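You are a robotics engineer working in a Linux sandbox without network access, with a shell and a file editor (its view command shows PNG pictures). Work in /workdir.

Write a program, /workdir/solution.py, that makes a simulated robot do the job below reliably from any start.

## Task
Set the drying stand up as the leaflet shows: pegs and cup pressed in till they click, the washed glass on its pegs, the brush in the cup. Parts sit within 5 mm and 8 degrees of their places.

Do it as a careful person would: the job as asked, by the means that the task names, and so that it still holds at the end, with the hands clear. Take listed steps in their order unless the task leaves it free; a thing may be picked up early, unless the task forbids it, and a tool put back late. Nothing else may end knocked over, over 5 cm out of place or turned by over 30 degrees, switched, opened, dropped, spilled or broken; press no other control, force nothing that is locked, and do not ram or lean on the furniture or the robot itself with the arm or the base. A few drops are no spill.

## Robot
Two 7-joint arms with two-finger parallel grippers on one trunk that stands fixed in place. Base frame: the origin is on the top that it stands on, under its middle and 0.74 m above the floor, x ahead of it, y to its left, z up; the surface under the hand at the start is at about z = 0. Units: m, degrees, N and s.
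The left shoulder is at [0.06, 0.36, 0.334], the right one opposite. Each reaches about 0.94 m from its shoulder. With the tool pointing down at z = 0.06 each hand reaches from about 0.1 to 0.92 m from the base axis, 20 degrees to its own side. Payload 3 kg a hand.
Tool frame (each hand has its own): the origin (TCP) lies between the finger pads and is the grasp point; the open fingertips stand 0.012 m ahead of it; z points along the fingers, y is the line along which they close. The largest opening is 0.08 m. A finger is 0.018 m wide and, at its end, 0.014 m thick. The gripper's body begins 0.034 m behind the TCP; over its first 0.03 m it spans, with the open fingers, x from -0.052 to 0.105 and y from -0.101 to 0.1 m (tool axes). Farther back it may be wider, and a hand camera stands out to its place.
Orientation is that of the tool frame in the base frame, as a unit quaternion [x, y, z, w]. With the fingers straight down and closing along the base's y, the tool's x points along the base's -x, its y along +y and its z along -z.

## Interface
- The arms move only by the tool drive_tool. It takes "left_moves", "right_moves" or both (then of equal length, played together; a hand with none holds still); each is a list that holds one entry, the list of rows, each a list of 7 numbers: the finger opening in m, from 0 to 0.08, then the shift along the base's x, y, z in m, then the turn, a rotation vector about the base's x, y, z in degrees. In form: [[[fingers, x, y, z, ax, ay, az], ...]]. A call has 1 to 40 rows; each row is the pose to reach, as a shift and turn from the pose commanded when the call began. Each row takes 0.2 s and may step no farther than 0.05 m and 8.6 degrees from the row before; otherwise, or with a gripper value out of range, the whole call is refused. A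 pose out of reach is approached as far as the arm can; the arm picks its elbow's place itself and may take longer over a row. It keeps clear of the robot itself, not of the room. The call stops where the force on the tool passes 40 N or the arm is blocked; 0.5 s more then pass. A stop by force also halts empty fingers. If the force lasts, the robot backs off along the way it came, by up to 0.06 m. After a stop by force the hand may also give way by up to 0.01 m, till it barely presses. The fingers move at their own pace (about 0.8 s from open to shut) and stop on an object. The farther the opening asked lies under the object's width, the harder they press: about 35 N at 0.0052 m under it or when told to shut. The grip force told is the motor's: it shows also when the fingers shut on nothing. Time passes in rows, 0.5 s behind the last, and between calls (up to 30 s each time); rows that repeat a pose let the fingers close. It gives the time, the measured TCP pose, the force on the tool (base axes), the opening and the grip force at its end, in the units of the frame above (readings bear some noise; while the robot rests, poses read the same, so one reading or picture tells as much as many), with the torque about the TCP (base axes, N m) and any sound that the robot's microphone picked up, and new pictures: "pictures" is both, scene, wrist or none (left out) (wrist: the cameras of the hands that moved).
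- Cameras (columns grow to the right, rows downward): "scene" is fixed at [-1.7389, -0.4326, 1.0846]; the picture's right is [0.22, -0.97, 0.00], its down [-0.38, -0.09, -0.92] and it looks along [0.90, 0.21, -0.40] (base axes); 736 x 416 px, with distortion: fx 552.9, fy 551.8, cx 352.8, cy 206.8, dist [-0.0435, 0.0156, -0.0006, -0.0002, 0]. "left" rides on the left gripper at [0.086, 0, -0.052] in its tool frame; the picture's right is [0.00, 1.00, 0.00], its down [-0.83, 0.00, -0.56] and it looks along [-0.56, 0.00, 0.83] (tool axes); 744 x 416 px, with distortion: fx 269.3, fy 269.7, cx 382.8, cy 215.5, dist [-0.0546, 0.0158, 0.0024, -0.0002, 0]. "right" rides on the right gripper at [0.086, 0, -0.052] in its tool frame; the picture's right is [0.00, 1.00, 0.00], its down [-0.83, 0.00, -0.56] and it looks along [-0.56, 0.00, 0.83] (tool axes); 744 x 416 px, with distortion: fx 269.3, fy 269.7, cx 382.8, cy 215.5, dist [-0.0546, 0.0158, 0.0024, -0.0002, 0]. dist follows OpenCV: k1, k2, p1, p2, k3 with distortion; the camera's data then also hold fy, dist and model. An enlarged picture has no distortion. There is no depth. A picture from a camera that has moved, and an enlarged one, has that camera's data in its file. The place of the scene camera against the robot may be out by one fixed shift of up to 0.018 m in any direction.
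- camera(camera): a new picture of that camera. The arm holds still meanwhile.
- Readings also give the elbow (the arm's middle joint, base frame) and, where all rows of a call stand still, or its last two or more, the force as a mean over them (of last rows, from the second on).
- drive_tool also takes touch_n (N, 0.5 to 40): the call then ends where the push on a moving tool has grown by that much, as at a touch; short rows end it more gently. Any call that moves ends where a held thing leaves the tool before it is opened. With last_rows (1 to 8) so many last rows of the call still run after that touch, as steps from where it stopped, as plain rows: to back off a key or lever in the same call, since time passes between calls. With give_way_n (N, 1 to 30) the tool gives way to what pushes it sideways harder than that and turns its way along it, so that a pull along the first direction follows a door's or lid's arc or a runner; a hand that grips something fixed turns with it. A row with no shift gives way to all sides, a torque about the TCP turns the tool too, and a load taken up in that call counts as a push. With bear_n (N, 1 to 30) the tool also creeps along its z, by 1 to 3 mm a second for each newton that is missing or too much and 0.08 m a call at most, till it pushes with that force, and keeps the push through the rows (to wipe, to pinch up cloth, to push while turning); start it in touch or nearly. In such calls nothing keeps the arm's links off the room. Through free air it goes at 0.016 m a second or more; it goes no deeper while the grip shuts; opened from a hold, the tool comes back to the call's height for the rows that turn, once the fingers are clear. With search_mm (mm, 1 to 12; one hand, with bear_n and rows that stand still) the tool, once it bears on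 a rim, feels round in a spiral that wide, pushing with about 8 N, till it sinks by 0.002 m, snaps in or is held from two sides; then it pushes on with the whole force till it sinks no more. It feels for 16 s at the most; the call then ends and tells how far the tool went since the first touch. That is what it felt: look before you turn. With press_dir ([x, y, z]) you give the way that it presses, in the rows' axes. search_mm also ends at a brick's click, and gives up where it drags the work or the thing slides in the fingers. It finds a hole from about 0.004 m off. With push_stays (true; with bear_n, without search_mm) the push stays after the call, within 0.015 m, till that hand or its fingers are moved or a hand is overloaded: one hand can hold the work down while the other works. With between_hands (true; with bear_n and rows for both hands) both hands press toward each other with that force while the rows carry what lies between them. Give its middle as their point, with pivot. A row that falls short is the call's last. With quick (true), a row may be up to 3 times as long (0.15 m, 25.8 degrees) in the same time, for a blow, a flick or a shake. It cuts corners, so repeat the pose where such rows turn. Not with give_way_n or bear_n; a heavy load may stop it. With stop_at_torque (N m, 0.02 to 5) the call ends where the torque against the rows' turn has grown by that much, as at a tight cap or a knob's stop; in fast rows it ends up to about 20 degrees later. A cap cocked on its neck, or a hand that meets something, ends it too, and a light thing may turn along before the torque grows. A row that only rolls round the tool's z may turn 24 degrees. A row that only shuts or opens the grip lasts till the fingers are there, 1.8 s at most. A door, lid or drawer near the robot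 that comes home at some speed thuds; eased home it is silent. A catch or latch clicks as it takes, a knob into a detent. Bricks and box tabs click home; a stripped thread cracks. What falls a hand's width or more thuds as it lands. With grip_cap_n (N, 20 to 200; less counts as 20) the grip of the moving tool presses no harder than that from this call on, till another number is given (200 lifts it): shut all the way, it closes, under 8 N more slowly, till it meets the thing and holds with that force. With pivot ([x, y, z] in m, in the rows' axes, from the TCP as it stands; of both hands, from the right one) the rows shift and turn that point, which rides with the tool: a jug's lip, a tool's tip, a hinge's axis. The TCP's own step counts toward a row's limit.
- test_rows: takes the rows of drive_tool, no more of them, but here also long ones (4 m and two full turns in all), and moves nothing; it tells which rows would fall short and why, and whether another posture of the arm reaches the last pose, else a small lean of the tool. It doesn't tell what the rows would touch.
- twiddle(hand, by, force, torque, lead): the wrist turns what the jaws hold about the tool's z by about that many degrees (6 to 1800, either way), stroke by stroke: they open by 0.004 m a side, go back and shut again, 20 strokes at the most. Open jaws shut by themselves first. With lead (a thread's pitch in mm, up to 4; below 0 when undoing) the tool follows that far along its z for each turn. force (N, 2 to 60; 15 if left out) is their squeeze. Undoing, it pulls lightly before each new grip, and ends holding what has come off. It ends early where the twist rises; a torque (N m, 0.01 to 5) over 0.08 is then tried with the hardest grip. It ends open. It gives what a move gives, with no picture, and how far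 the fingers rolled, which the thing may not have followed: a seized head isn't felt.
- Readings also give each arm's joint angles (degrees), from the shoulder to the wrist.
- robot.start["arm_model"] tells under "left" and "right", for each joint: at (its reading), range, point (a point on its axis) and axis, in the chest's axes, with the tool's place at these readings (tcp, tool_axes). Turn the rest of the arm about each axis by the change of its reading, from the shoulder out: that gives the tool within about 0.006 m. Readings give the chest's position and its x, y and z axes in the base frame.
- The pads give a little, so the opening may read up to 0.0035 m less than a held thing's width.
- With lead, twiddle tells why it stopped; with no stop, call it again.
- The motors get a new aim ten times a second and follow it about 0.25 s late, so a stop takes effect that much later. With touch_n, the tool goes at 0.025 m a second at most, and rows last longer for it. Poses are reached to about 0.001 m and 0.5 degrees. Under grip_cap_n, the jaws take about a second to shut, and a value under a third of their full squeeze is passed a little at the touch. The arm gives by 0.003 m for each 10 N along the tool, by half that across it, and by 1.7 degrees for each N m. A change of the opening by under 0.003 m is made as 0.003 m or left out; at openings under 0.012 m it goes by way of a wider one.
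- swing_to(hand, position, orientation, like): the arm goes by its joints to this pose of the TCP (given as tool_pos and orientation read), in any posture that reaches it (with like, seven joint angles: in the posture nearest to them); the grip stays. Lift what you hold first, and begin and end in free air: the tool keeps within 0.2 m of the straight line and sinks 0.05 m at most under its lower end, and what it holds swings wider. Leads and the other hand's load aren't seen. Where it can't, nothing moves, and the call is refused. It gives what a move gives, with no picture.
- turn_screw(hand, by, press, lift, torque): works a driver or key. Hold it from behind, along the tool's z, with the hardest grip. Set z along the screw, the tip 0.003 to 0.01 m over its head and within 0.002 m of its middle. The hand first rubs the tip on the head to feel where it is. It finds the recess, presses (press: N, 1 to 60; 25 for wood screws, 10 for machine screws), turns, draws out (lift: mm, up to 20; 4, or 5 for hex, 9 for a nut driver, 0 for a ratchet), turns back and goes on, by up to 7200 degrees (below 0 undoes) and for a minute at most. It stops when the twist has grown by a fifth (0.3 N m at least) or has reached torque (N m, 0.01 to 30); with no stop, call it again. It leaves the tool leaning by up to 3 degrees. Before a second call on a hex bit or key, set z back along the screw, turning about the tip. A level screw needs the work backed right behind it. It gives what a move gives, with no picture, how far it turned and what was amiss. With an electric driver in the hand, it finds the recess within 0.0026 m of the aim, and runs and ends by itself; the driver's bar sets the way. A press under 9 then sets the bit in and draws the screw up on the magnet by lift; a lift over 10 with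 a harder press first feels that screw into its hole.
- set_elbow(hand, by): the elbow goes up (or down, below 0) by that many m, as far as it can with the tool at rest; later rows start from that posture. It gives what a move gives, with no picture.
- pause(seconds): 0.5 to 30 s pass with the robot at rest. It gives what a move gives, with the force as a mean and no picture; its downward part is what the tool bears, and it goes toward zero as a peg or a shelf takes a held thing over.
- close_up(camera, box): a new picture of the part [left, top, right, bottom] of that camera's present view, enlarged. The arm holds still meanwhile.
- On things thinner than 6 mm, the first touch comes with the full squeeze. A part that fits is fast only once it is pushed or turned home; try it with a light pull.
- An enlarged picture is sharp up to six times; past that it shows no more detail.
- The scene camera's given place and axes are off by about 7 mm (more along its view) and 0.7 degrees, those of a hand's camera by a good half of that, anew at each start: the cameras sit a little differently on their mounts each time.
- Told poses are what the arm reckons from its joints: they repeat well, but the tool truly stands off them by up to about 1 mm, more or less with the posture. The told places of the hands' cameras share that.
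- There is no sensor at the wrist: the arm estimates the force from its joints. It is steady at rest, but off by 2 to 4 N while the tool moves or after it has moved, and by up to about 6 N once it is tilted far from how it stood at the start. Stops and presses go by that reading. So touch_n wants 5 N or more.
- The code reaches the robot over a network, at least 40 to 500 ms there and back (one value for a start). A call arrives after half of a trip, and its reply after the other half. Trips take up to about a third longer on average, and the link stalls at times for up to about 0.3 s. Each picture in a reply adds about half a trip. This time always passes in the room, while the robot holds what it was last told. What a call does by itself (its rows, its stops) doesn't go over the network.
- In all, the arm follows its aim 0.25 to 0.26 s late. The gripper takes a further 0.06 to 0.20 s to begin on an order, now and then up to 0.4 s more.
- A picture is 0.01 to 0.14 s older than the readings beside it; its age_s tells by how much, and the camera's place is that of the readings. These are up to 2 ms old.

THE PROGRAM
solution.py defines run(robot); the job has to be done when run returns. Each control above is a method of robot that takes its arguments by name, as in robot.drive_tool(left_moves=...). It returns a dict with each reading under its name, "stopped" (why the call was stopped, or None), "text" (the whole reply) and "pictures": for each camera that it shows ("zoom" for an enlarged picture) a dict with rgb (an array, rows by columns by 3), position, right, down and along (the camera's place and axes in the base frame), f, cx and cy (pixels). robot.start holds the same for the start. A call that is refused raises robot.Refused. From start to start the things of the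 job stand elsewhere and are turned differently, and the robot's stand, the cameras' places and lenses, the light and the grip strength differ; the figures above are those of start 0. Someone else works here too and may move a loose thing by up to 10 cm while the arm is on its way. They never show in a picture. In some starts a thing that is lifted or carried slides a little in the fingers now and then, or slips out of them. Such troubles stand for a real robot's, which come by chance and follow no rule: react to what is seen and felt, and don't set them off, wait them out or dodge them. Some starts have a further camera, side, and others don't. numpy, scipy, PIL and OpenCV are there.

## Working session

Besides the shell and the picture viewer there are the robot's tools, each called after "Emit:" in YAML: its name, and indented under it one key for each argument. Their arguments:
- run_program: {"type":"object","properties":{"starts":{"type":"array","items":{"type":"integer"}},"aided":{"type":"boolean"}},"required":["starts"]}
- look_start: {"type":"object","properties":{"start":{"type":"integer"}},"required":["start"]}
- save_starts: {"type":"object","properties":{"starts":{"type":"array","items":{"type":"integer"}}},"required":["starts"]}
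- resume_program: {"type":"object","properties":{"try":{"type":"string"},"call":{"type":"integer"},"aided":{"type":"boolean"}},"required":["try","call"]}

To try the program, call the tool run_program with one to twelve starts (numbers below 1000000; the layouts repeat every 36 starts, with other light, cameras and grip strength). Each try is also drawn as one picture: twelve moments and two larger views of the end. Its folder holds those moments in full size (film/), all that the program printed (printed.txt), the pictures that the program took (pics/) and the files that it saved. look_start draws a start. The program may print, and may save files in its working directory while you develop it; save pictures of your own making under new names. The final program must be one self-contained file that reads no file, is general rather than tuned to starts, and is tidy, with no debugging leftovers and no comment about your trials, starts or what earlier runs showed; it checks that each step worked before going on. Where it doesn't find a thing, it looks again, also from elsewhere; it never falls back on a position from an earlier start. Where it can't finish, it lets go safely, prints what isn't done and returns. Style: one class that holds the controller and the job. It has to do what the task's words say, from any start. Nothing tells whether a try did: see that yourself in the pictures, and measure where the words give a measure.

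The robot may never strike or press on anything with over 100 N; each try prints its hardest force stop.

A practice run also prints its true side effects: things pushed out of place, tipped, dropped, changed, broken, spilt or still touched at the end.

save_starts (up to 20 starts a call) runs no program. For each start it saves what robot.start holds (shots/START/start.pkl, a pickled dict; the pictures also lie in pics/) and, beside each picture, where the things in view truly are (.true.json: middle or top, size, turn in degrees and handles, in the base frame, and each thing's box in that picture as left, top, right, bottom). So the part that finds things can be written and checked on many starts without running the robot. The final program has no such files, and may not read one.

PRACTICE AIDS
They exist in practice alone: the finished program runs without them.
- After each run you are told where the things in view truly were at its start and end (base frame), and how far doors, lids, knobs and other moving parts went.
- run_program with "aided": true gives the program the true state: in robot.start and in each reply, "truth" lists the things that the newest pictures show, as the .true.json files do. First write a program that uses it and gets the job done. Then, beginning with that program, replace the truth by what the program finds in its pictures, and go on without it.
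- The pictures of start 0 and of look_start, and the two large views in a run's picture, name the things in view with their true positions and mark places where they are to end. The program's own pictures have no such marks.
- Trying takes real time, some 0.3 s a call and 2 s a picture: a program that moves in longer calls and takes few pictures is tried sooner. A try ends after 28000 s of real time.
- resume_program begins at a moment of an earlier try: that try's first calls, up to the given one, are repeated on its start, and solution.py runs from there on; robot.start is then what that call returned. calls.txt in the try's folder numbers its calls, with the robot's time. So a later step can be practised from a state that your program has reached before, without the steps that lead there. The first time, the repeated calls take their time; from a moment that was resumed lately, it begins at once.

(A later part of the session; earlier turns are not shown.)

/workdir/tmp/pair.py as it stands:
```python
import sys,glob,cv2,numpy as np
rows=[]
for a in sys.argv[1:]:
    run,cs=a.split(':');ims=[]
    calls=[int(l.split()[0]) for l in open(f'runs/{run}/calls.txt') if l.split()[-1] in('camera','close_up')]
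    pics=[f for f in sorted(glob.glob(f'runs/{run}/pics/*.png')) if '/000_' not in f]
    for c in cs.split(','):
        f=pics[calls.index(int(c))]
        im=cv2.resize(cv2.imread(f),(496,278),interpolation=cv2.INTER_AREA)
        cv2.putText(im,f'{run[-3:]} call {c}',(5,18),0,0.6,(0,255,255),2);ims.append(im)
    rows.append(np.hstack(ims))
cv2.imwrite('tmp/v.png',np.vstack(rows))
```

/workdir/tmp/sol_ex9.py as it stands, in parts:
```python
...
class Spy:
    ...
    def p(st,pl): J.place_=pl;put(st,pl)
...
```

Emit:
run_program:
  starts: [124,125,126,127,128,129,130,131,132,133,134,135]

```text
start 124: the program ran to its end; ended at 615 s after 341 calls; force stops 0; side effects: none; picture: runs/036_start124/film.png
truly, at the start (base frame, m): green glass downstem middle [0.396, -0.214, 0.057], turned -169.0 degrees; blue glass mouth tube middle [0.216, -0.262, 0.054], turned 35.0 degrees; orange glass bowl middle [0.532, -0.289, 0.035], turned 95.0 degrees; purple glass reducer middle [0.481, -0.26, 0.036], turned 169.0 degrees; pink glass bowl middle [0.32, -0.227, 0.034], turned 59.0 degrees; red stem brush middle [0.275, -0.188, 0.075], turned -90.0 degrees; long white peg middle [0.26, 0.197, 0.032], turned -69.0 degrees; long white peg middle [0.365, 0.29, 0.031], turned 5.0 degrees; short yellow peg middle [0.398, 0.354, 0.03], turned 69.0 degrees; short yellow peg middle [0.444, 0.215, 0.03], turned 161.0 degrees; short yellow peg middle [0.229, 0.125, 0.03], turned -26.0 degrees; black brush cup middle [0.363, 0.151, 0.024], turned 17.0 degrees; drying stand leaflet middle [0.622, 0.002, 0.144], turned -90.0 degrees; blue work board middle [0.465, 0.002, 0.021], turned -90.0 degrees; slate drying base middle [0.355, 0.002, 0.021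], turned -90.0 degrees
truly, at the end (base frame, m): green glass downstem middle [0.389, 0.077, 0.087], turned -171.0 degrees; blue glass mouth tube middle [0.39, -0.072, 0.084], turned 97.0 degrees; orange glass bowl middle [0.321, 0.077, 0.065], turned 21.0 degrees; purple glass reducer middle [0.321, 0.002, 0.066], turned 111.0 degrees; pink glass bowl middle [0.322, -0.073, 0.064], turned 156.0 degrees; red stem brush middle [0.388, 0.002, 0.099], turned -61.0 degrees; long white peg middle [0.389, 0.077, 0.066], turned -166.0 degrees; long white peg middle [0.389, -0.073, 0.066], turned -75.0 degrees; short yellow peg middle [0.321, 0.002, 0.048], turned 16.0 degrees; short yellow peg middle [0.321, -0.073, 0.048], turned 89.0 degrees; short yellow peg middle [0.321, 0.077, 0.048], turned 60.0 degrees; black brush cup middle [0.389, 0.002, 0.048], turned -37.0 degrees

start 125: the program ran to its end; ended at 814 s after 372 calls; force stops 0; side effects: none; picture: runs/036_start125/film.png
truly, at the start (base frame, m): green glass downstem middle [0.545, -0.441, 0.057], turned 131.0 degrees; blue glass mouth tube middle [0.231, -0.333, 0.054], turned -168.0 degrees; orange glass bowl middle [0.45, -0.392, 0.035], turned 152.0 degrees; purple glass reducer middle [0.342, -0.447, 0.036], turned 80.0 degrees; pink glass bowl middle [0.44, -0.298, 0.034], turned 164.0 degrees; red stem brush middle [0.275, -0.288, 0.075], turned -90.0 degrees; long white peg middle [0.366, 0.308, 0.013], turned 135.0 degrees; long white peg middle [0.464, 0.335, 0.013], turned -78.0 degrees; short yellow peg middle [0.068, 0.186, 0.019], turned 173.0 degrees; short yellow peg middle [0.388, 0.143, 0.03], turned -23.0 degrees; short yellow peg middle [0.221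, -0.032, 0.03], turned 37.0 degrees; black brush cup middle [0.471, 0.012, 0.024], turned 177.0 degrees; drying stand leaflet middle [0.622, -0.098, 0.144], turned -90.0 degrees; blue work board middle [0.465, -0.098, 0.021], turned -90.0 degrees; slate drying base middle [0.355, -0.098, 0.021], turned -90.0 degrees
truly, at the end (base frame, m): green glass downstem middle [0.389, -0.023, 0.087], turned -141.0 degrees; blue glass mouth tube middle [0.39, -0.172, 0.084], turned -88.0 degrees; orange glass bowl middle [0.32, -0.023, 0.065], turned 120.0 degrees; purple glass reducer middle [0.319, -0.099, 0.066], turned -99.0 degrees; pink glass bowl middle [0.321, -0.173, 0.063], turned 150.0 degrees; red stem brush middle [0.389, -0.098, 0.099], turned -45.0 degrees; long white peg middle [0.388, -0.173, 0.065], turned -20.0 degrees; long white peg middle [0.388, -0.023, 0.066], turned 175.0 degrees; short yellow peg middle [0.32, -0.173, 0.047], turned 112.0 degrees; short yellow peg middle [0.32, -0.023, 0.047], turned 29.0 degrees; short yellow peg middle [0.32, -0.098, 0.047], turned 15.0 degrees; black brush cup middle [0.388, -0.098, 0.048], turned 152.0 degrees

start 126: the program ran to its end; ended at 673 s after 356 calls; force stops 0; side effects: none; picture: runs/036_start126/film.png
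truly, at the start (base frame, m): green glass downstem middle [0.512, -0.37, 0.057], turned -116.0 degrees; blue glass mouth tube middle [0.441, -0.444, 0.054], turned 6.0 degrees; orange glass bowl middle [0.327, -0.41, 0.035], turned -170.0 degrees; purple glass reducer middle [0.308, -0.356, 0.036], turned 30.0 degrees; pink glass bowl middle [0.543, -0.445, 0.034], turned -152.0 degrees; red stem brush middle [0.275, -0.288, 0.075], turned -90.0 degrees; long white peg middle [0.38, 0.05, 0.024], turned 83.0 degrees; long white peg middle [0.248, -0.139, 0.032], turned 69.0 degrees; short yellow peg middle [0.443, 0.23, 0.03], turned -58.0 degrees; short yellow peg middle [0.243, 0.326, 0.014], turned 91.0 degrees; short yellow peg middle [0.474, 0.012, 0.03], turned 66.0 degrees; black brush cup middle [0.306, 0.22, 0.024], turned -8.0 degrees; drying stand leaflet middle [0.622, -0.098, 0.144], turned -90.0 degrees; blue work board middle [0.465, -0.098, 0.021], turned -90.0 degrees; slate drying base middle [0.355, -0.098, 0.021], turned -90.0 degrees
truly, at the end (base frame, m): green glass downstem middle [0.389, -0.023, 0.087], turned -54.0 degrees; blue glass mouth tube middle [0.389, -0.172, 0.084], turned 76.0 degrees; orange glass bowl middle [0.32, -0.023, 0.065], turned 23.0 degrees; purple glass reducer middle [0.32, -0.097, 0.066], turned 96.0 degrees; pink glass bowl middle [0.321, -0.173, 0.063], turned -152.0 degrees; red stem brush middle [0.389, -0.097, 0.099], turned -46.0 degrees; long white peg middle [0.389, -0.172, 0.066], turned 58.0 degrees; long white peg middle [0.388, -0.023, 0.066], turned 1.0 degrees; short yellow peg middle [0.321, -0.173, 0.047], turned 75.0 degrees; short yellow peg middle [0.32, -0.098, 0.048], turned 84.0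 degrees; short yellow peg middle [0.32, -0.023, 0.047], turned 60.0 degrees; black brush cup middle [0.388, -0.098, 0.048], turned 149.0 degrees

start 127: the program ran to its end; ended at 767 s after 357 calls; force stops 0; side effects: none; picture: runs/036_start127/film.png
truly, at the start (base frame, m): green glass downstem middle [0.422, -0.254, 0.057], turned -91.0 degrees; blue glass mouth tube middle [0.487, -0.33, 0.054], turned 71.0 degrees; orange glass bowl middle [0.298, -0.273, 0.035], turned 61.0 degrees; purple glass reducer middle [0.291, -0.341, 0.036], turned -102.0 degrees; pink glass bowl middle [0.178, -0.239, 0.034], turned 64.0 degrees; red stem brush middle [0.225, -0.188, 0.075], turned -90.0 degrees; long white peg middle [0.425, 0.113, 0.024], turned -88.0 degrees; long white peg middle [0.31, 0.239, 0.024], turned 95.0 degrees; short yellow peg middle [0.399, 0.228, 0.03], turned 121.0 degrees; short yellow peg middle [0.061, 0.202, 0.019], turned -155.0 degrees; short yellow peg middle [0.202, 0.34, 0.03], turned -15.0 degrees; black brush cup middle [0.171, 0.177, 0.024], turned 74.0 degrees; drying stand leaflet middle [0.572, 0.002, 0.144], turned -90.0 degrees; blue work board middle [0.415, 0.002, 0.021], turned -90.0 degrees; slate drying base middle [0.305, 0.002, 0.021], turned -90.0 degrees
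truly, at the end (base frame, m): green glass downstem middle [0.339, 0.077, 0.087], turned 0.0 degrees; blue glass mouth tube middle [0.34, -0.074, 0.084], turned 71.0 degrees; orange glass bowl middle [0.271, 0.078, 0.065], turned -178.0 degrees; purple glass reducer middle [0.271, 0.002, 0.066], turned -59.0 degrees; pink glass bowl middle [0.271, -0.072, 0.064], turned -86.0 degrees; red stem brush middle [0.339, 0.001, 0.099], turned -44.0 degrees; long white peg middle [0.339, -0.073, 0.066], turned 16.0 degrees; long white peg middle [0.339, 0.077, 0.066], turned 151.0 degrees; short yellow peg middle [0.271, 0.002, 0.048], turned 67.0 degrees; short yellow peg middle [0.271, 0.077, 0.048], turned -154.0 degrees; short yellow peg middle [0.271, -0.073, 0.048], turned -3.0 degrees; black brush cup middle [0.339, 0.002, 0.048], turned 122.0 degrees

start 128: the program ran to its end; ended at 671 s after 355 calls; force stops 0; side effects: none; picture: runs/036_start128/film.png
truly, at the start (base frame, m): green glass downstem middle [0.43, -0.267, 0.057], turned 115.0 degrees; blue glass mouth tube middle [0.437, -0.369, 0.054], turned 42.0 degrees; orange glass bowl middle [0.209, -0.385, 0.035], turned 149.0 degrees; purple glass reducer middle [0.299, -0.378, 0.036], turned 82.0 degrees; pink glass bowl middle [0.35, -0.425, 0.034], turned 150.0 degrees; red stem brush middle [0.275, -0.288, 0.075], turned -90.0 degrees; long white peg middle [0.378, 0.275, 0.017], turned 59.0 degrees; long white peg middle [0.486, 0.169, 0.024], turned 169.0 degrees; short yellow peg middle [0.414, 0.188, 0.03], turned 59.0 degrees; short yellow peg middle [0.181, 0.109, 0.019], turned -104.0 degrees; short yellow peg middle [0.187, -0.042, 0.019], turned 148.0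 degrees; black brush cup middle [0.435, 0.25, 0.024], turned -26.0 degrees; drying stand leaflet middle [0.622, -0.098, 0.144], turned -90.0 degrees; blue work board middle [0.465, -0.098, 0.021], turned -90.0 degrees; slate drying base middle [0.355, -0.098, 0.021], turned -90.0 degrees
truly, at the end (base frame, m): green glass downstem middle [0.388, -0.022, 0.087], turned 10.0 degrees; blue glass mouth tube middle [0.389, -0.171, 0.084], turned 86.0 degrees; orange glass bowl middle [0.321, -0.022, 0.065], turned -136.0 degrees; purple glass reducer middle [0.321, -0.098, 0.066], turned -82.0 degrees; pink glass bowl middle [0.319, -0.173, 0.064], turned -30.0 degrees; red stem brush middle [0.388, -0.097, 0.099], turned -45.0 degrees; long white peg middle [0.389, -0.173, 0.066], turned -13.0 degrees; long white peg middle [0.389, -0.023, 0.065], turned 0.0 degrees; short yellow peg middle [0.321, -0.023, 0.048], turned 28.0 degrees; short yellow peg middle [0.321, -0.098, 0.048], turned 82.0 degrees; short yellow peg middle [0.321, -0.173, 0.048], turned 143.0 degrees; black brush cup middle [0.389, -0.098, 0.048], turned 1.0 degrees

start 129: the program ran to its end; ended at 711 s after 356 calls; force stops 0; side effects: none; picture: runs/036_start129/film.png
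truly, at the start (base frame, m): green glass downstem middle [0.271, -0.274, 0.057], turned -147.0 degrees; blue glass mouth tube middle [0.356, -0.226, 0.054], turned -84.0 degrees; purple glass reducer middle [0.427, -0.177, 0.036], turned -153.0 degrees; red stem brush middle [0.275, -0.188, 0.075], turned -90.0 degrees; long white peg middle [0.433, 0.264, 0.024], turned 12.0 degrees; short yellow peg middle [0.212, 0.156, 0.03], turned -42.0 degrees; short yellow peg middle [0.163, 0.223, 0.014], turned -84.0 degrees; short yellow peg middle [0.332, 0.275, 0.03], turned -167.0 degrees; black brush cup middle [0.395, 0.176, 0.024], turned -32.0 degrees; drying stand leaflet middle [0.622, 0.002, 0.144], turned -90.0 degrees; blue work board middle [0.465, 0.002, 0.021], turned -90.0 degrees; slate drying base middle [0.355, 0.002, 0.021], turned -90.0 degrees
truly, at the end (base frame, m): green glass downstem middle [0.388, 0.078, 0.087], turned -114.0 degrees; blue glass mouth tube middle [0.389, -0.073, 0.084], turned -38.0 degrees; orange glass bowl middle [0.321, 0.078, 0.065], turned -118.0 degrees; purple glass reducer middle [0.321, 0.002, 0.066], turned 114.0 degrees; pink glass bowl middle [0.32, -0.072, 0.064], turned 8.0 degrees; red stem brush middle [0.387, 0.001, 0.099], turned -61.0 degrees; long white peg middle [0.389, -0.073, 0.066], turned 179.0 degrees; long white peg middle [0.389, 0.077, 0.066], turned 32.0 degrees; short yellow peg middle [0.321, 0.078, 0.048], turned 60.0 degrees; short yellow peg middle [0.32, -0.072, 0.048], turned 64.0 degrees; short yellow peg middle [0.321, 0.003, 0.047], turned 166.0 degrees; black brush cup middle [0.389, 0.002, 0.048], turned 151.0 degrees

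start 130: the program ran to its end; ended at 763 s after 386 calls; force stops 0; side effects: none; picture: runs/036_start130/film.png
truly, at the start (base frame, m): green glass downstem middle [0.348, -0.249, 0.057], turned -73.0 degrees; blue glass mouth tube middle [0.381, -0.374, 0.054], turned -156.0 degrees; orange glass bowl middle [0.277, -0.508, 0.014], turned -174.0 degrees; purple glass reducer middle [0.449, -0.338, 0.036], turned 131.0 degrees; pink glass bowl middle [0.525, -0.452, 0.034], turned 93.0 degrees; red stem brush middle [0.275, -0.288, 0.075], turned -90.0 degrees; long white peg middle [0.182, 0.244, 0.013], turned -176.0 degrees; long white peg middle [0.479, -0.133, 0.024], turned -5.0 degrees; short yellow peg middle [0.327, 0.194, 0.03], turned -15.0 degrees; short yellow peg middle [0.231, 0.127, 0.03], turned 146.0 degrees; short yellow peg middle [0.398, 0.229, 0.03], turned 105.0 degrees; black brush cup middle [0.439, 0.164, 0.024], turned -34.0 degrees; drying stand leaflet middle [0.622, -0.098, 0.144], turned -90.0 degrees; blue work board middle [0.465, -0.098, 0.021], turned -90.0 degrees; slate drying base middle [0.355, -0.098, 0.021], turned -90.0 degrees
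truly, at the end (base frame, m): green glass downstem middle [0.389, -0.023, 0.087], turned -13.0 degrees; blue glass mouth tube middle [0.388, -0.174, 0.084], turned -126.0 degrees; orange glass bowl middle [0.321, -0.022, 0.065], turned 113.0 degrees; purple glass reducer middle [0.321, -0.098, 0.066], turned 83.0 degrees; pink glass bowl middle [0.321, -0.173, 0.064], turned 95.0 degrees; red stem brush middle [0.39, -0.098, 0.099], turned -45.0 degrees; long white peg middle [0.389, -0.023, 0.066], turned 113.0 degrees; long white peg middle [0.389, -0.173, 0.066], turned 134.0 degrees; short yellow peg middle [0.321, -0.098, 0.047], turned 53.0 degrees; short yellow peg middle [0.321, -0.173, 0.048], turned 60.0 degrees; short yellow peg middle [0.321, -0.023, 0.048], turned 128.0 degrees; black brush cup middle [0.389, -0.098, 0.048], turned -42.0 degrees

start 131: the program ran to its end; ended at 797 s after 374 calls; force stops 0; side effects: none; picture: runs/036_start131/film.png
truly, at the start (base frame, m): green glass downstem middle [0.522, -0.195, 0.057], turned 82.0 degrees; blue glass mouth tube middle [0.467, -0.245, 0.054], turned -170.0 degrees; orange glass bowl middle [0.46, -0.14, 0.035], turned -76.0 degrees; purple glass reducer middle [0.223, -0.2, 0.036], turned -170.0 degrees; pink glass bowl middle [0.213, -0.082, 0.034], turned -88.0 degrees; red stem brush middle [0.275, -0.088, 0.075], turned -90.0 degrees; long white peg middle [0.326, 0.26, 0.024], turned -24.0 degrees; long white peg middle [0.188, 0.302, 0.017], turned -51.0 degrees; short yellow peg middle [0.251, 0.439, 0.03], turned -92.0 degrees; short yellow peg middle [0.181, 0.189, 0.019], turned -167.0 degrees; short yellow peg middle [0.484, 0.121, 0.03],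 turned 23.0 degrees; black brush cup middle [0.323, 0.411, 0.024], turned 98.0 degrees; drying stand leaflet middle [0.622, 0.102, 0.144], turned -90.0 degrees; blue work board middle [0.465, 0.102, 0.021], turned -90.0 degrees; slate drying base middle [0.355, 0.102, 0.021], turned -90.0 degrees
truly, at the end (base frame, m): green glass downstem middle [0.388, 0.177, 0.087], turned 127.0 degrees; blue glass mouth tube middle [0.389, 0.026, 0.084], turned -95.0 degrees; orange glass bowl middle [0.321, 0.176, 0.065], turned -143.0 degrees; purple glass reducer middle [0.32, 0.103, 0.066], turned -34.0 degrees; pink glass bowl middle [0.321, 0.027, 0.063], turned 97.0 degrees; red stem brush middle [0.388, 0.102, 0.099], turned -30.0 degrees; long white peg middle [0.388, 0.177, 0.066], turned -140.0 degrees; long white peg middle [0.389, 0.027, 0.066], turned -20.0 degrees; short yellow peg middle [0.32, 0.102, 0.047], turned 29.0 degrees; short yellow peg middle [0.32, 0.177, 0.047], turned 129.0 degrees; short yellow peg middle [0.321, 0.027, 0.047], turned 27.0 degrees; black brush cup middle [0.388, 0.102, 0.048], turned 53.0 degrees

start 132: the program ran to its end; ended at 705 s after 355 calls; force stops 0; side effects: none; picture: runs/036_start132/film.png
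truly, at the start (base frame, m): green glass downstem middle [0.398, -0.21, 0.057], turned -141.0 degrees; blue glass mouth tube middle [0.253, -0.287, 0.054], turned 71.0 degrees; purple glass reducer middle [0.332, -0.295, 0.036], turned 88.0 degrees; pink glass bowl middle [0.195, -0.455, 0.013], turned 1.0 degrees; red stem brush middle [0.225, -0.238, 0.075], turned -90.0 degrees; long white peg middle [0.302, 0.194, 0.024], turned 12.0 degrees; long white peg middle [0.368, 0.263, 0.024], turned -148.0 degrees; short yellow peg middle [0.168, 0.171, 0.03], turned 163.0 degrees; short yellow peg middle [0.256, 0.315, 0.03], turned 148.0 degrees; short yellow peg middle [0.415, 0.163, 0.03], turned -28.0 degrees; black brush cup middle [0.178, 0.08, 0.024], turned 102.0 degrees; drying stand leaflet middle [0.572, -0.048, 0.144], turned -90.0 degrees; blue work board middle [0.415, -0.048, 0.021], turned -90.0 degrees; slate drying base middle [0.305, -0.048, 0.021], turned -90.0 degrees
truly, at the end (base frame, m): green glass downstem middle [0.339, 0.028, 0.087], turned -110.0 degrees; blue glass mouth tube middle [0.338, -0.123, 0.084], turned 131.0 degrees; orange glass bowl middle [0.27, 0.028, 0.065], turned 158.0 degrees; purple glass reducer middle [0.271, -0.048, 0.066], turned -121.0 degrees; pink glass bowl middle [0.271, -0.123, 0.064], turned -76.0 degrees; red stem brush middle [0.339, -0.047, 0.099], turned -45.0 degrees; long white peg middle [0.338, 0.027, 0.066], turned 83.0 degrees; long white peg middle [0.338, -0.123, 0.065], turned 133.0 degrees; short yellow peg middle [0.27, -0.048, 0.047], turned 165.0 degrees; short yellow peg middle [0.27, -0.123, 0.048], turned -160.0 degrees; black brush cup middle [0.338, -0.048, 0.048], turned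 144.0 degrees

start 133: the program ran to its end; ended at 751 s after 346 calls; force stops 0; side effects: none; picture: runs/036_start133/film.png
truly, at the start (base frame, m): green glass downstem middle [0.22, -0.199, 0.057], turned 164.0 degrees; blue glass mouth tube middle [0.538, -0.257, 0.054], turned -78.0 degrees; orange glass bowl middle [0.407, -0.205, 0.035], turned -100.0 degrees; purple glass reducer middle [0.451, -0.143, 0.036], turned 70.0 degrees; pink glass bowl middle [0.338, -0.108, 0.034], turned 2.0 degrees; red stem brush middle [0.275, -0.138, 0.075], turned -90.0 degrees; long white peg middle [0.237, 0.312, 0.024], turned 148.0 degrees; long white peg middle [0.283, 0.46, 0.013], turned 126.0 degrees; short yellow peg middle [0.34, 0.308, 0.03], turned -80.0 degrees; short yellow peg middle [0.219, 0.167, 0.03], turned 85.0 degrees; black brush cup middle [0.434, 0.226, 0.024], turned -34.0 degrees; drying stand leaflet middle [0.622, 0.052, 0.144], turned -90.0 degrees; blue work board middle [0.465, 0.052, 0.021], turned -90.0 degrees; slate drying base middle [0.355, 0.052, 0.021], turned -90.0 degrees
truly, at the end (base frame, m): green glass downstem middle [0.389, 0.127, 0.087], turned -119.0 degrees; blue glass mouth tube middle [0.388, -0.024, 0.084], turned -33.0 degrees; orange glass bowl middle [0.32, 0.127, 0.065], turned 169.0 degrees; purple glass reducer middle [0.321, 0.052, 0.066], turned -22.0 degrees; pink glass bowl middle [0.321, -0.024, 0.063], turned -176.0 degrees; red stem brush middle [0.388, 0.051, 0.099], turned -75.0 degrees; long white peg middle [0.389, -0.024, 0.066], turned 31.0 degrees; long white peg middle [0.389, 0.126, 0.066], turned -101.0 degrees; short yellow peg middle [0.321, 0.051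, 0.048], turned -73.0 degrees; short yellow peg middle [0.321, -0.024, 0.047], turned -105.0 degrees; short yellow peg middle [0.321, 0.126, 0.047], turned -30.0 degrees; black brush cup middle [0.389, 0.051, 0.048], turned 27.0 degrees

start 134: the program ran to its end; ended at 716 s after 370 calls; force stops 1, the hardest at 43 N; side effects: none; picture: runs/036_start134/film.png
truly, at the start (base frame, m): green glass downstem middle [0.426, -0.276, 0.057], turned -83.0 degrees; blue glass mouth tube middle [0.42, -0.204, 0.054], turned -74.0 degrees; orange glass bowl middle [0.235, -0.185, 0.035], turned -89.0 degrees; purple glass reducer middle [0.243, -0.287, 0.036], turned -35.0 degrees; pink glass bowl middle [0.113, -0.215, 0.013], turned 94.0 degrees; red stem brush middle [0.225, -0.138, 0.075], turned -90.0 degrees; long white peg middle [0.411, 0.298, 0.024], turned 0.0 degrees; short yellow peg middle [0.306, 0.356, 0.03], turned 3.0 degrees; black brush cup middle [0.429, 0.154, 0.024], turned 146.0 degrees; drying stand leaflet middle [0.572, 0.052, 0.144], turned -90.0 degrees; blue work board middle [0.415, 0.052, 0.021], turned -90.0 degrees; slate drying base middle [0.305, 0.052, 0.021], turned -90.0 degrees
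truly, at the end (base frame, m): green glass downstem middle [0.338, 0.128, 0.087], turned -98.0 degrees; blue glass mouth tube middle [0.338, -0.023, 0.084], turned -29.0 degrees; orange glass bowl middle [0.27, 0.128, 0.065], turned 1.0 degrees; purple glass reducer middle [0.27, 0.052, 0.066], turned 114.0 degrees; pink glass bowl middle [0.271, -0.022, 0.063], turned 113.0 degrees; red stem brush middle [0.337, 0.052, 0.099], turned -29.0 degrees; long white peg middle [0.339, -0.022, 0.066], turned 30.0 degrees; long white peg middle [0.338, 0.128, 0.066], turned 61.0 degrees; short yellow peg middle [0.27, 0.052, 0.048], turned -23.0 degrees; short yellow peg middle [0.27, 0.127, 0.048], turned -111.0 degrees; short yellow peg middle [0.271, -0.023, 0.047], turned 171.0 degrees; black brush cup middle [0.338, 0.052, 0.048], turned 160.0 degrees

start 135: the program ran to its end; ended at 605 s after 320 calls; force stops 0; side effects: none; picture: runs/036_start135/film.png
truly, at the start (base frame, m): green glass downstem middle [0.324, -0.264, 0.057], turned 48.0 degrees; blue glass mouth tube middle [0.356, -0.334, 0.054], turned -41.0 degrees; orange glass bowl middle [0.154, -0.165, 0.014], turned 99.0 degrees; purple glass reducer middle [0.484, -0.35, 0.036], turned -91.0 degrees; pink glass bowl middle [0.427, -0.268, 0.034], turned -145.0 degrees; red stem brush middle [0.275, -0.188, 0.075], turned -90.0 degrees; long white peg middle [0.286, 0.277, 0.024], turned 130.0 degrees; long white peg middle [0.46, 0.424, 0.013], turned 110.0 degrees; short yellow peg middle [0.355, 0.338, 0.035], turned 31.0 degrees; short yellow peg middle [0.224, 0.205, 0.03], turned 175.0 degrees; short yellow peg middle [0.115, -0.002, 0.014], turned 85.0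 degrees; black brush cup middle [0.184, 0.272, 0.017], turned 86.0 degrees; drying stand leaflet middle [0.622, 0.002, 0.144], turned -90.0 degrees; blue work board middle [0.465, 0.002, 0.021], turned -90.0 degrees; slate drying base middle [0.355, 0.002, 0.021], turned -90.0 degrees
truly, at the end (base frame, m): green glass downstem middle [0.388, 0.076, 0.087], turned 51.0 degrees; blue glass mouth tube middle [0.389, -0.071, 0.084], turned -11.0 degrees; orange glass bowl middle [0.32, 0.078, 0.065], turned 113.0 degrees; purple glass reducer middle [0.32, 0.002, 0.066], turned -121.0 degrees; pink glass bowl middle [0.321, -0.072, 0.064], turned -175.0 degrees; red stem brush middle [0.389, 0.003, 0.099], turned -61.0 degrees; long white peg middle [0.389, -0.073, 0.066], turned 119.0 degrees; long white peg middle [0.389, 0.077, 0.066], turned -70.0 degrees; short yellow peg middle [0.321, 0.077, 0.048], turned -42.0 degrees; short yellow peg middle [0.321, 0.002, 0.048], turned 75.0 degrees; short yellow peg middle [0.321, -0.073, 0.048], turned 150.0 degrees; black brush cup middle [0.389, 0.002, 0.048], turned 91.0 degrees
```

```bash
cd /workdir; python - <<'E'
import glob
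for d in sorted(glob.glob('runs/030_*')+glob.glob('runs/031_*')+glob.glob('runs/036_*')):
    L=[l.split() for l in open(d+'/calls.txt')]
    k=[l[3][:2] for l in L]
    out=[]
    for i,x in enumerate(k):
        if x=='pa':
            nxt=next((y for y in k[i+1:] if y!='sw'),'')
            out.append(f"{i+1}:{''.join(y[0] if y!='cl' else 'Z' for y in k[i-7:i])}|{nxt}")
    print(d[-3:],open(d+'/printed.txt').read().strip(),' '.join(out))
L=[l.split() for l in open('runs/036_start134/calls.txt')]
t=[float(l[1]) for l in L];k=[l[3][:2] for l in L]
print([(i+1,round(t[i]-t[i-1],1)) for i in range(2,len(k)-3) if k[i-2:i+4]==['cl','dr','dr','dr','dr','cl']])
E
python endst.py 032; cat endst.py
```

```text
100  41:cddddsZ|cl 166:scdddds|ca 267:dscdddd|ca 308:dddsssZ|cl
101  101:sscdddd|ca 223:cddddsZ|cl
102  135:dddsssZ|cl 162:ddddssZ|cl
103  
104  42:dscdddd|ca 85:dsscddd|ca
105  134:ddZdssc|ca 221:ssssssZ|cl
106  237:ddZdssc|ca
107  200:scddddd|ca
108  
109  
110  55:dddsssZ|cl
111  81:ssssssZ|cl
112  263:dddsssZ|cl 270:pssZZsZ|cl
113  185:dddsssZ|cl 199:ZsssssZ|cl
114  161:dddsssZ|cl 176:ssssssZ|cl
115  
116  
117  74:ddddssZ|cl 157:ddddssZ|cl
118  89:ddddssZ|cl 157:cddddsZ|cl
119  184:scddddd|ca
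120  142:cddddss|ca 302:ddddssZ|cl
121  
122  141:scdddds|ca
123  
124  195:dddsssZ|cl 276:scddddd|ca
125  250:dssssdd|dr 259:sssssdd|dr 263:sddpdsd|dr
126  204:ddddssZ|cl 320:sZdZddd|cl
127  164:dddsssZ|cl 298:ddddssZ|cl
128  250:cddddsZ|cl 335:cddddsZ|cl
129  230:ddddssZ|cl 257:sZdZddd|cl 291:dddZdsc|ca
130  91:ddddssZ|cl 153:ddZdssc|ca 204:dddsssZ|cl
131  311:ddZdssc|ca
132  
133  46:dddsssZ|cl
134  188:dZdsssc|ca
135  201:ddddssZ|cl
[(63, 3.9), (93, 3.9), (124, 8.8), (145, 4.0), (179, 4.3), (221, 4.4), (238, 4.0), (254, 4.0), (274, 2.9), (294, 2.8), (312, 2.6), (362, 2.6)]
032_start114 12 []
import pickle,sys,glob,numpy as np
for f in sorted(sum([glob.glob(f'runs/{p}*/data.pkl') for p in sys.argv[1:]],[])):
    D=pickle.load(open(f,'rb'));P={};S=D['stand'][:3,3]
    for v in D['views']:
        for t in v.truth or []:
            d=np.array(t['centre'])-S
            if any(k in t['name'] for k in('glass','peg','cup','brush')) and abs(d[0])<.05 and abs(d[1])<0.09 and d[2]<0.102: P[t['name'],round(d[0]/.034),round(d[1]/.075)]=t
    print(f.split('/')[1],len(P),[(k,t['tilt'],t['centre'][2]) for k,t in P.items() if t['tilt']>(1 if 'peg' in k[0] or 'cup' in k[0] else 2)])
```

View /workdir/runs/036_start132/film.png

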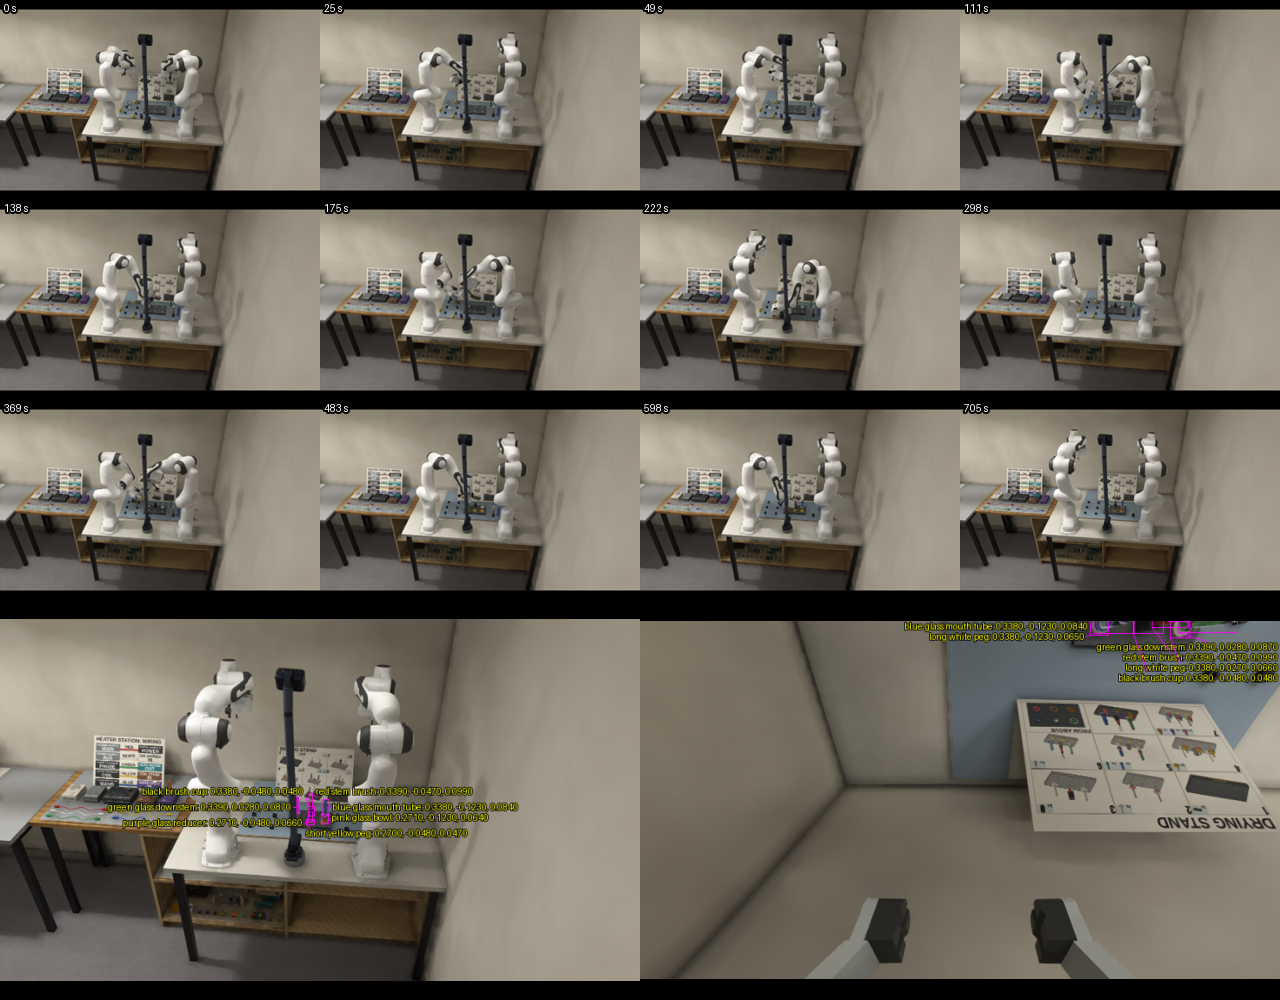

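```bash
cd /workdir; sed -n '222,300p' runs/036_start125/calls.txt | awk '{printf "%s:%s(%s) ", $1,substr($4,1,2),$2} END{print ""}'; grep -E "camera|close_up" runs/036_start132/calls.txt | tail -14 | awk '{printf "%s:%s ", $1,substr($4,1,2)}'; python - <<'E'
import glob,cv2,numpy as np
def pics(run):
    calls=[int(l.split()[0]) for l in open(f'runs/{run}/calls.txt') if l.split()[-1] in('camera','close_up')]
    return list(zip(calls,[f for f in sorted(glob.glob(f'runs/{run}/pics/*.png')) if '/000_' not in f]))
a=pics('036_start132');b=[p for p in pics('036_start125') if 222<p[0]<290]
sel=[a[-13],a[-11],a[-1]]+b[:6]
ims=[]
for c,f in sel:
    im=cv2.resize(cv2.imread(f),(496,278),interpolation=cv2.INTER_AREA);cv2.putText(im,f'{f.split("/")[1][-3:]} call {c}',(5,18),0,0.6,(0,255,255),2);ims.append(im)
while len(ims)%3: ims.append(0*im)
cv2.imwrite('tmp/v.png',np.vstack([np.hstack(ims[i:i+3]) for i in range(0,len(ims),3)]))
E
cat > solution.py <<'E'
def run(robot):
    print(robot.start["stopped"], [l for l in robot.start["text"].split("\n") if "stops so far" in l or "tool_pos" in l or "went" in l or "heard" in l])
E
```

```text
222:cl(525.7) 223:dr(531.7) 224:sw(533.0) 225:sw(535.0) 226:sw(536.9) 227:sw(539.4) 228:ca(539.9) 229:dr(541.5) 230:dr(545.0) 231:dr(547.0) 232:dr(549.2) 233:sw(550.7) 234:sw(553.6) 235:cl(554.1) 236:dr(560.0) 237:cl(560.5) 238:dr(562.0) 239:dr(566.4) 240:dr(567.8) 241:dr(570.1) 242:cl(570.6) 243:dr(575.0) 244:sw(578.3) 245:sw(581.2) 246:sw(583.4) 247:sw(585.2) 248:dr(589.3) 249:dr(591.8) 250:pa(593.8) 251:dr(595.4) 252:sw(597.0) 253:sw(600.1) 254:sw(602.5) 255:sw(605.7) 256:sw(607.7) 257:dr(610.7) 258:dr(614.3) 259:pa(616.3) 260:dr(618.9) 261:sw(620.3) 262:dr(623.9) 263:pa(625.9) 264:dr(628.9) 265:sw(631.6) 266:sw(634.4) 267:sw(637.2) 268:ca(637.7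) 269:dr(639.4) 270:dr(643.0) 271:dr(645.1) 272:dr(647.3) 273:sw(650.5) 274:cl(650.9) 275:dr(653.4) 276:cl(653.8) 277:dr(655.2) 278:dr(659.6) 279:dr(661.1) 280:dr(663.6) 281:cl(664.0) 282:dr(666.7) 283:sw(669.6) 284:sw(672.4) 285:sw(675.2) 286:ca(675.6) 287:dr(678.1) 288:dr(681.6) 289:dr(684.0) 290:dr(686.1) 291:sw(687.7) 292:sw(689.6) 293:sw(691.0) 294:cl(691.4) 295:dr(693.7) 296:cl(694.2) 297:dr(695.6) 298:dr(698.7) 299:dr(700.1) 300:dr(702.2) 
281:cl 290:cl 292:cl 297:cl 301:ca 309:cl 311:cl 316:cl 321:ca 329:cl 332:cl 343:cl 345:cl 350:cl 
```

View /workdir/tmp/v.png

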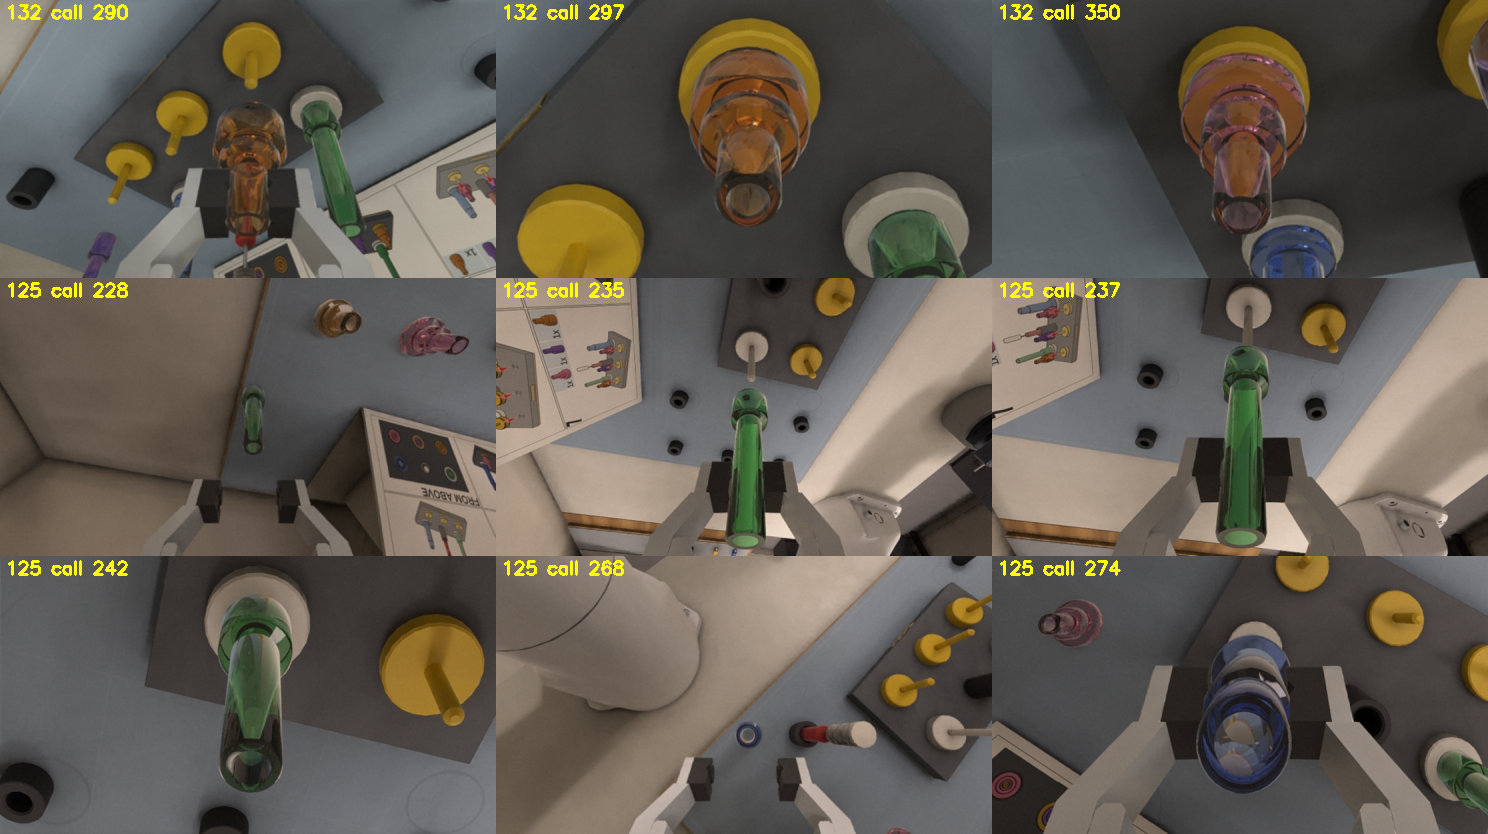

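Emit:
resume_program:
  try: "036_start134"
  call: 124

```text
start 134: the program ran to its end; ended at 273 s after 0 calls; force stops 0; side effects: ds cup is still touched; picture: runs/037_start134/film.png
truly, at the start (base frame, m): green glass downstem middle [0.426, -0.276, 0.057], turned -83.0 degrees; blue glass mouth tube middle [0.42, -0.204, 0.054], turned -74.0 degrees; orange glass bowl middle [0.235, -0.185, 0.035], turned -89.0 degrees; purple glass reducer middle [0.243, -0.287, 0.036], turned -35.0 degrees; pink glass bowl middle [0.113, -0.215, 0.013], turned 94.0 degrees; red stem brush middle [0.225, -0.138, 0.075], turned -90.0 degrees; long white peg middle [0.411, 0.298, 0.024], turned 0.0 degrees; short yellow peg middle [0.306, 0.356, 0.03], turned 3.0 degrees; black brush cup middle [0.429, 0.154, 0.024], turned 146.0 degrees; drying stand leaflet middle [0.572, 0.052, 0.144], turned -90.0 degrees; blue work board middle [0.415, 0.052, 0.021], turned -90.0 degrees; slate drying base middle [0.305, 0.052, 0.021], turned -90.0 degrees
truly, at the end (base frame, m): green glass downstem middle [0.426, -0.276, 0.057], turned -83.0 degrees; blue glass mouth tube middle [0.42, -0.204, 0.054], turned -74.0 degrees; orange glass bowl middle [0.235, -0.185, 0.035], turned -89.0 degrees; purple glass reducer middle [0.243, -0.287, 0.036], turned -35.0 degrees; pink glass bowl middle [0.113, -0.215, 0.013], turned 94.0 degrees; red stem brush middle [0.225, -0.138, 0.075], turned -90.0 degrees; long white peg middle [0.339, -0.023, 0.066], turned 30.0 degrees; long white peg middle [0.339, 0.127, 0.066], turned 61.0 degrees; short yellow peg middle [0.306, 0.356, 0.03], turned 3.0 degrees; black brush cup middle [0.339, 0.052, 0.048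], turned 160.0 degrees; slate drying base middle [0.305, 0.052, 0.021], turned -90.0 degrees; blue work board middle [0.415, 0.052, 0.021], turned -90.0 degrees; drying stand leaflet middle [0.572, 0.052, 0.144], turned -90.0 degrees
stopped in row 11 (left hand): it sank and bears again, or is held from two sides; the commanded pose is now the measured one ['left_tool_pos: [0.338, 0.0515, 0.0694]', 'right_tool_pos: [0.4768, -0.3593, 0.5104]', 'the left tool went since the first touch: [-0.0008, 0.0002, -0.0015]', 'heard: snap']
```

Emit:
resume_program:
  try: "036_start134"
  call: 179

```text
start 134: the program ran to its end; ended at 378 s after 0 calls; force stops 1, the hardest at 41 N; side effects: ds short0 is still touched; picture: runs/038_start134/film.png
truly, at the start (base frame, m): green glass downstem middle [0.426, -0.276, 0.057], turned -83.0 degrees; blue glass mouth tube middle [0.42, -0.204, 0.054], turned -74.0 degrees; orange glass bowl middle [0.235, -0.185, 0.035], turned -89.0 degrees; purple glass reducer middle [0.243, -0.287, 0.036], turned -35.0 degrees; pink glass bowl middle [0.113, -0.215, 0.013], turned 94.0 degrees; red stem brush middle [0.225, -0.138, 0.075], turned -90.0 degrees; long white peg middle [0.411, 0.298, 0.024], turned 0.0 degrees; short yellow peg middle [0.306, 0.356, 0.03], turned 3.0 degrees; black brush cup middle [0.429, 0.154, 0.024], turned 146.0 degrees; drying stand leaflet middle [0.572, 0.052, 0.144], turned -90.0 degrees; blue work board middle [0.415, 0.052, 0.021], turned -90.0 degrees; slate drying base middle [0.305, 0.052, 0.021], turned -90.0 degrees
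truly, at the end (base frame, m): green glass downstem middle [0.426, -0.276, 0.057], turned -83.0 degrees; blue glass mouth tube middle [0.42, -0.204, 0.054], turned -74.0 degrees; orange glass bowl middle [0.235, -0.185, 0.035], turned -89.0 degrees; purple glass reducer middle [0.243, -0.287, 0.036], turned -35.0 degrees; pink glass bowl middle [0.113, -0.215, 0.013], turned 94.0 degrees; red stem brush middle [0.225, -0.138, 0.075], turned -90.0 degrees; long white peg middle [0.339, -0.023, 0.066], turned 30.0 degrees; long white peg middle [0.339, 0.127, 0.066], turned 61.0 degrees; short yellow peg middle [0.271, 0.052, 0.048], turned -23.0 degrees; short yellow peg middle [0.283, 0.131, 0.054], turned -108.0 degrees; short yellow peg middle [0.306, 0.356, 0.03], turned 3.0 degrees; black brush cup middle [0.339, 0.052, 0.048], turned 159.0 degrees; slate drying base middle [0.305, 0.052, 0.021], turned -90.0 degrees; blue work board middle [0.415, 0.052, 0.021], turned -90.0 degrees; drying stand leaflet middle [0.572, 0.052, 0.144], turned -90.0 degrees; purple glass cover middle [0.222, 0.274, -0.319], turned -90.0 degrees
stopped in row 11 (right hand): it sank and bears again, or is held from two sides; the commanded pose is now the measured one ['left_tool_pos: [0.4767, 0.3597, 0.5108]', 'right_tool_pos: [0.272, 0.0535, 0.0625]', 'the right tool went since the first touch: [0.0003, 0.0003, -0.0089]', 'heard: snap', 'stops so far: 1, the hardest at 41 N']
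```

Emit:
resume_program:
  try: "036_start134"
  call: 145

```text
start 134: the program ran to its end; ended at 313 s after 0 calls; force stops 1, the hardest at 41 N; side effects: ds short1 is still touched; picture: runs/039_start134/film.png
truly, at the start (base frame, m): green glass downstem middle [0.426, -0.276, 0.057], turned -83.0 degrees; blue glass mouth tube middle [0.42, -0.204, 0.054], turned -74.0 degrees; orange glass bowl middle [0.235, -0.185, 0.035], turned -89.0 degrees; purple glass reducer middle [0.243, -0.287, 0.036], turned -35.0 degrees; pink glass bowl middle [0.113, -0.215, 0.013], turned 94.0 degrees; red stem brush middle [0.225, -0.138, 0.075], turned -90.0 degrees; long white peg middle [0.411, 0.298, 0.024], turned 0.0 degrees; short yellow peg middle [0.306, 0.356, 0.03], turned 3.0 degrees; black brush cup middle [0.429, 0.154, 0.024], turned 146.0 degrees; drying stand leaflet middle [0.572, 0.052, 0.144], turned -90.0 degrees; blue work board middle [0.415, 0.052, 0.021], turned -90.0 degrees; slate drying base middle [0.305, 0.052, 0.021], turned -90.0 degrees
truly, at the end (base frame, m): green glass downstem middle [0.426, -0.276, 0.057], turned -83.0 degrees; blue glass mouth tube middle [0.42, -0.204, 0.054], turned -74.0 degrees; orange glass bowl middle [0.235, -0.185, 0.035], turned -89.0 degrees; purple glass reducer middle [0.243, -0.287, 0.036], turned -35.0 degrees; pink glass bowl middle [0.113, -0.215, 0.013], turned 94.0 degrees; red stem brush middle [0.225, -0.138, 0.075], turned -90.0 degrees; long white peg middle [0.339, -0.023, 0.066], turned 30.0 degrees; long white peg middle [0.339, 0.127, 0.066], turned 61.0 degrees; short yellow peg middle [0.269, 0.128, 0.06], turned -111.0 degrees; short yellow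 peg middle [0.306, 0.356, 0.03], turned 3.0 degrees; black brush cup middle [0.339, 0.052, 0.048], turned 159.0 degrees; slate drying base middle [0.305, 0.052, 0.021], turned -90.0 degrees; blue work board middle [0.415, 0.052, 0.021], turned -90.0 degrees; drying stand leaflet middle [0.572, 0.052, 0.144], turned -90.0 degrees; purple glass cover middle [0.222, 0.274, -0.319], turned -90.0 degrees
stopped in row 11 (left hand): the force on the tool passed its limit at 41 N (the readings are from after the stop); the commanded pose is now the measured one ['left_tool_pos: [0.2692, 0.1282, 0.074]', 'right_tool_pos: [0.4768, -0.3592, 0.5103]', 'the left tool went since the first touch: [-0.0018, 0.0015, -0.0009]', 'stops so far: 1, the hardest at 41 N']
```

```bash
cd /workdir; sed -n '139,152p' runs/036_start134/calls.txt | awk '{printf "%s:%s(%s) ", $1,substr($4,1,2),$2} END{print ""}';  grep -E "camera|close_up" runs/036_start134/calls.txt | awk '$1>138 && $1<230{printf "%s:%s ", $1,substr($4,1,2)}'; grep -h "passed its limit" runs/*/log.txt | cut -c1-330
```

```text
139:dr(304.9) 140:dr(306.1) 141:cl(306.3) 142:dr(308.8) 143:cl(308.9) 144:dr(309.9) 145:dr(313.9) 146:dr(315.4) 147:dr(317.1) 148:cl(317.3) 149:dr(322.2) 150:sw(324.7) 151:sw(326.6) 152:sw(329.0) 
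141:cl 143:cl 148:cl 155:ca 163:cl 166:cl 175:cl 177:cl 182:cl 187:ca 192:ca 194:ca 196:ca 199:ca 206:cl 209:cl 217:cl 219:cl 224:cl 227:ca 
```

```bash
cd /workdir; cp final_v1.py solution.py; cmp solution.py runs/036_start135/solution.py && echo "same as the tried file"; for s in 120 122; do grep -E "camera" runs/031_start$s/calls.txt | awk '$1>128 && $1<165{printf "%s ", $1} END{print ""}'; done; python - <<'E'
import subprocess
def near(s,p):
    c=[int(l.split()[0]) for l in open(f'runs/031_start{s}/calls.txt') if l.split()[-1]=='camera']
    a=[x for x in c if x<p][-1];b=[x for x in c if x>p]
    return f'031_start{s}:{a},{b[0]},{b[3]}'
subprocess.run(['python','tmp/pair.py','036_start134:141,143,148',near(120,142),near(122,141)])
E
```

```text
same as the tried file
135 144 146 148 153 
135 143 145 147 150 
```

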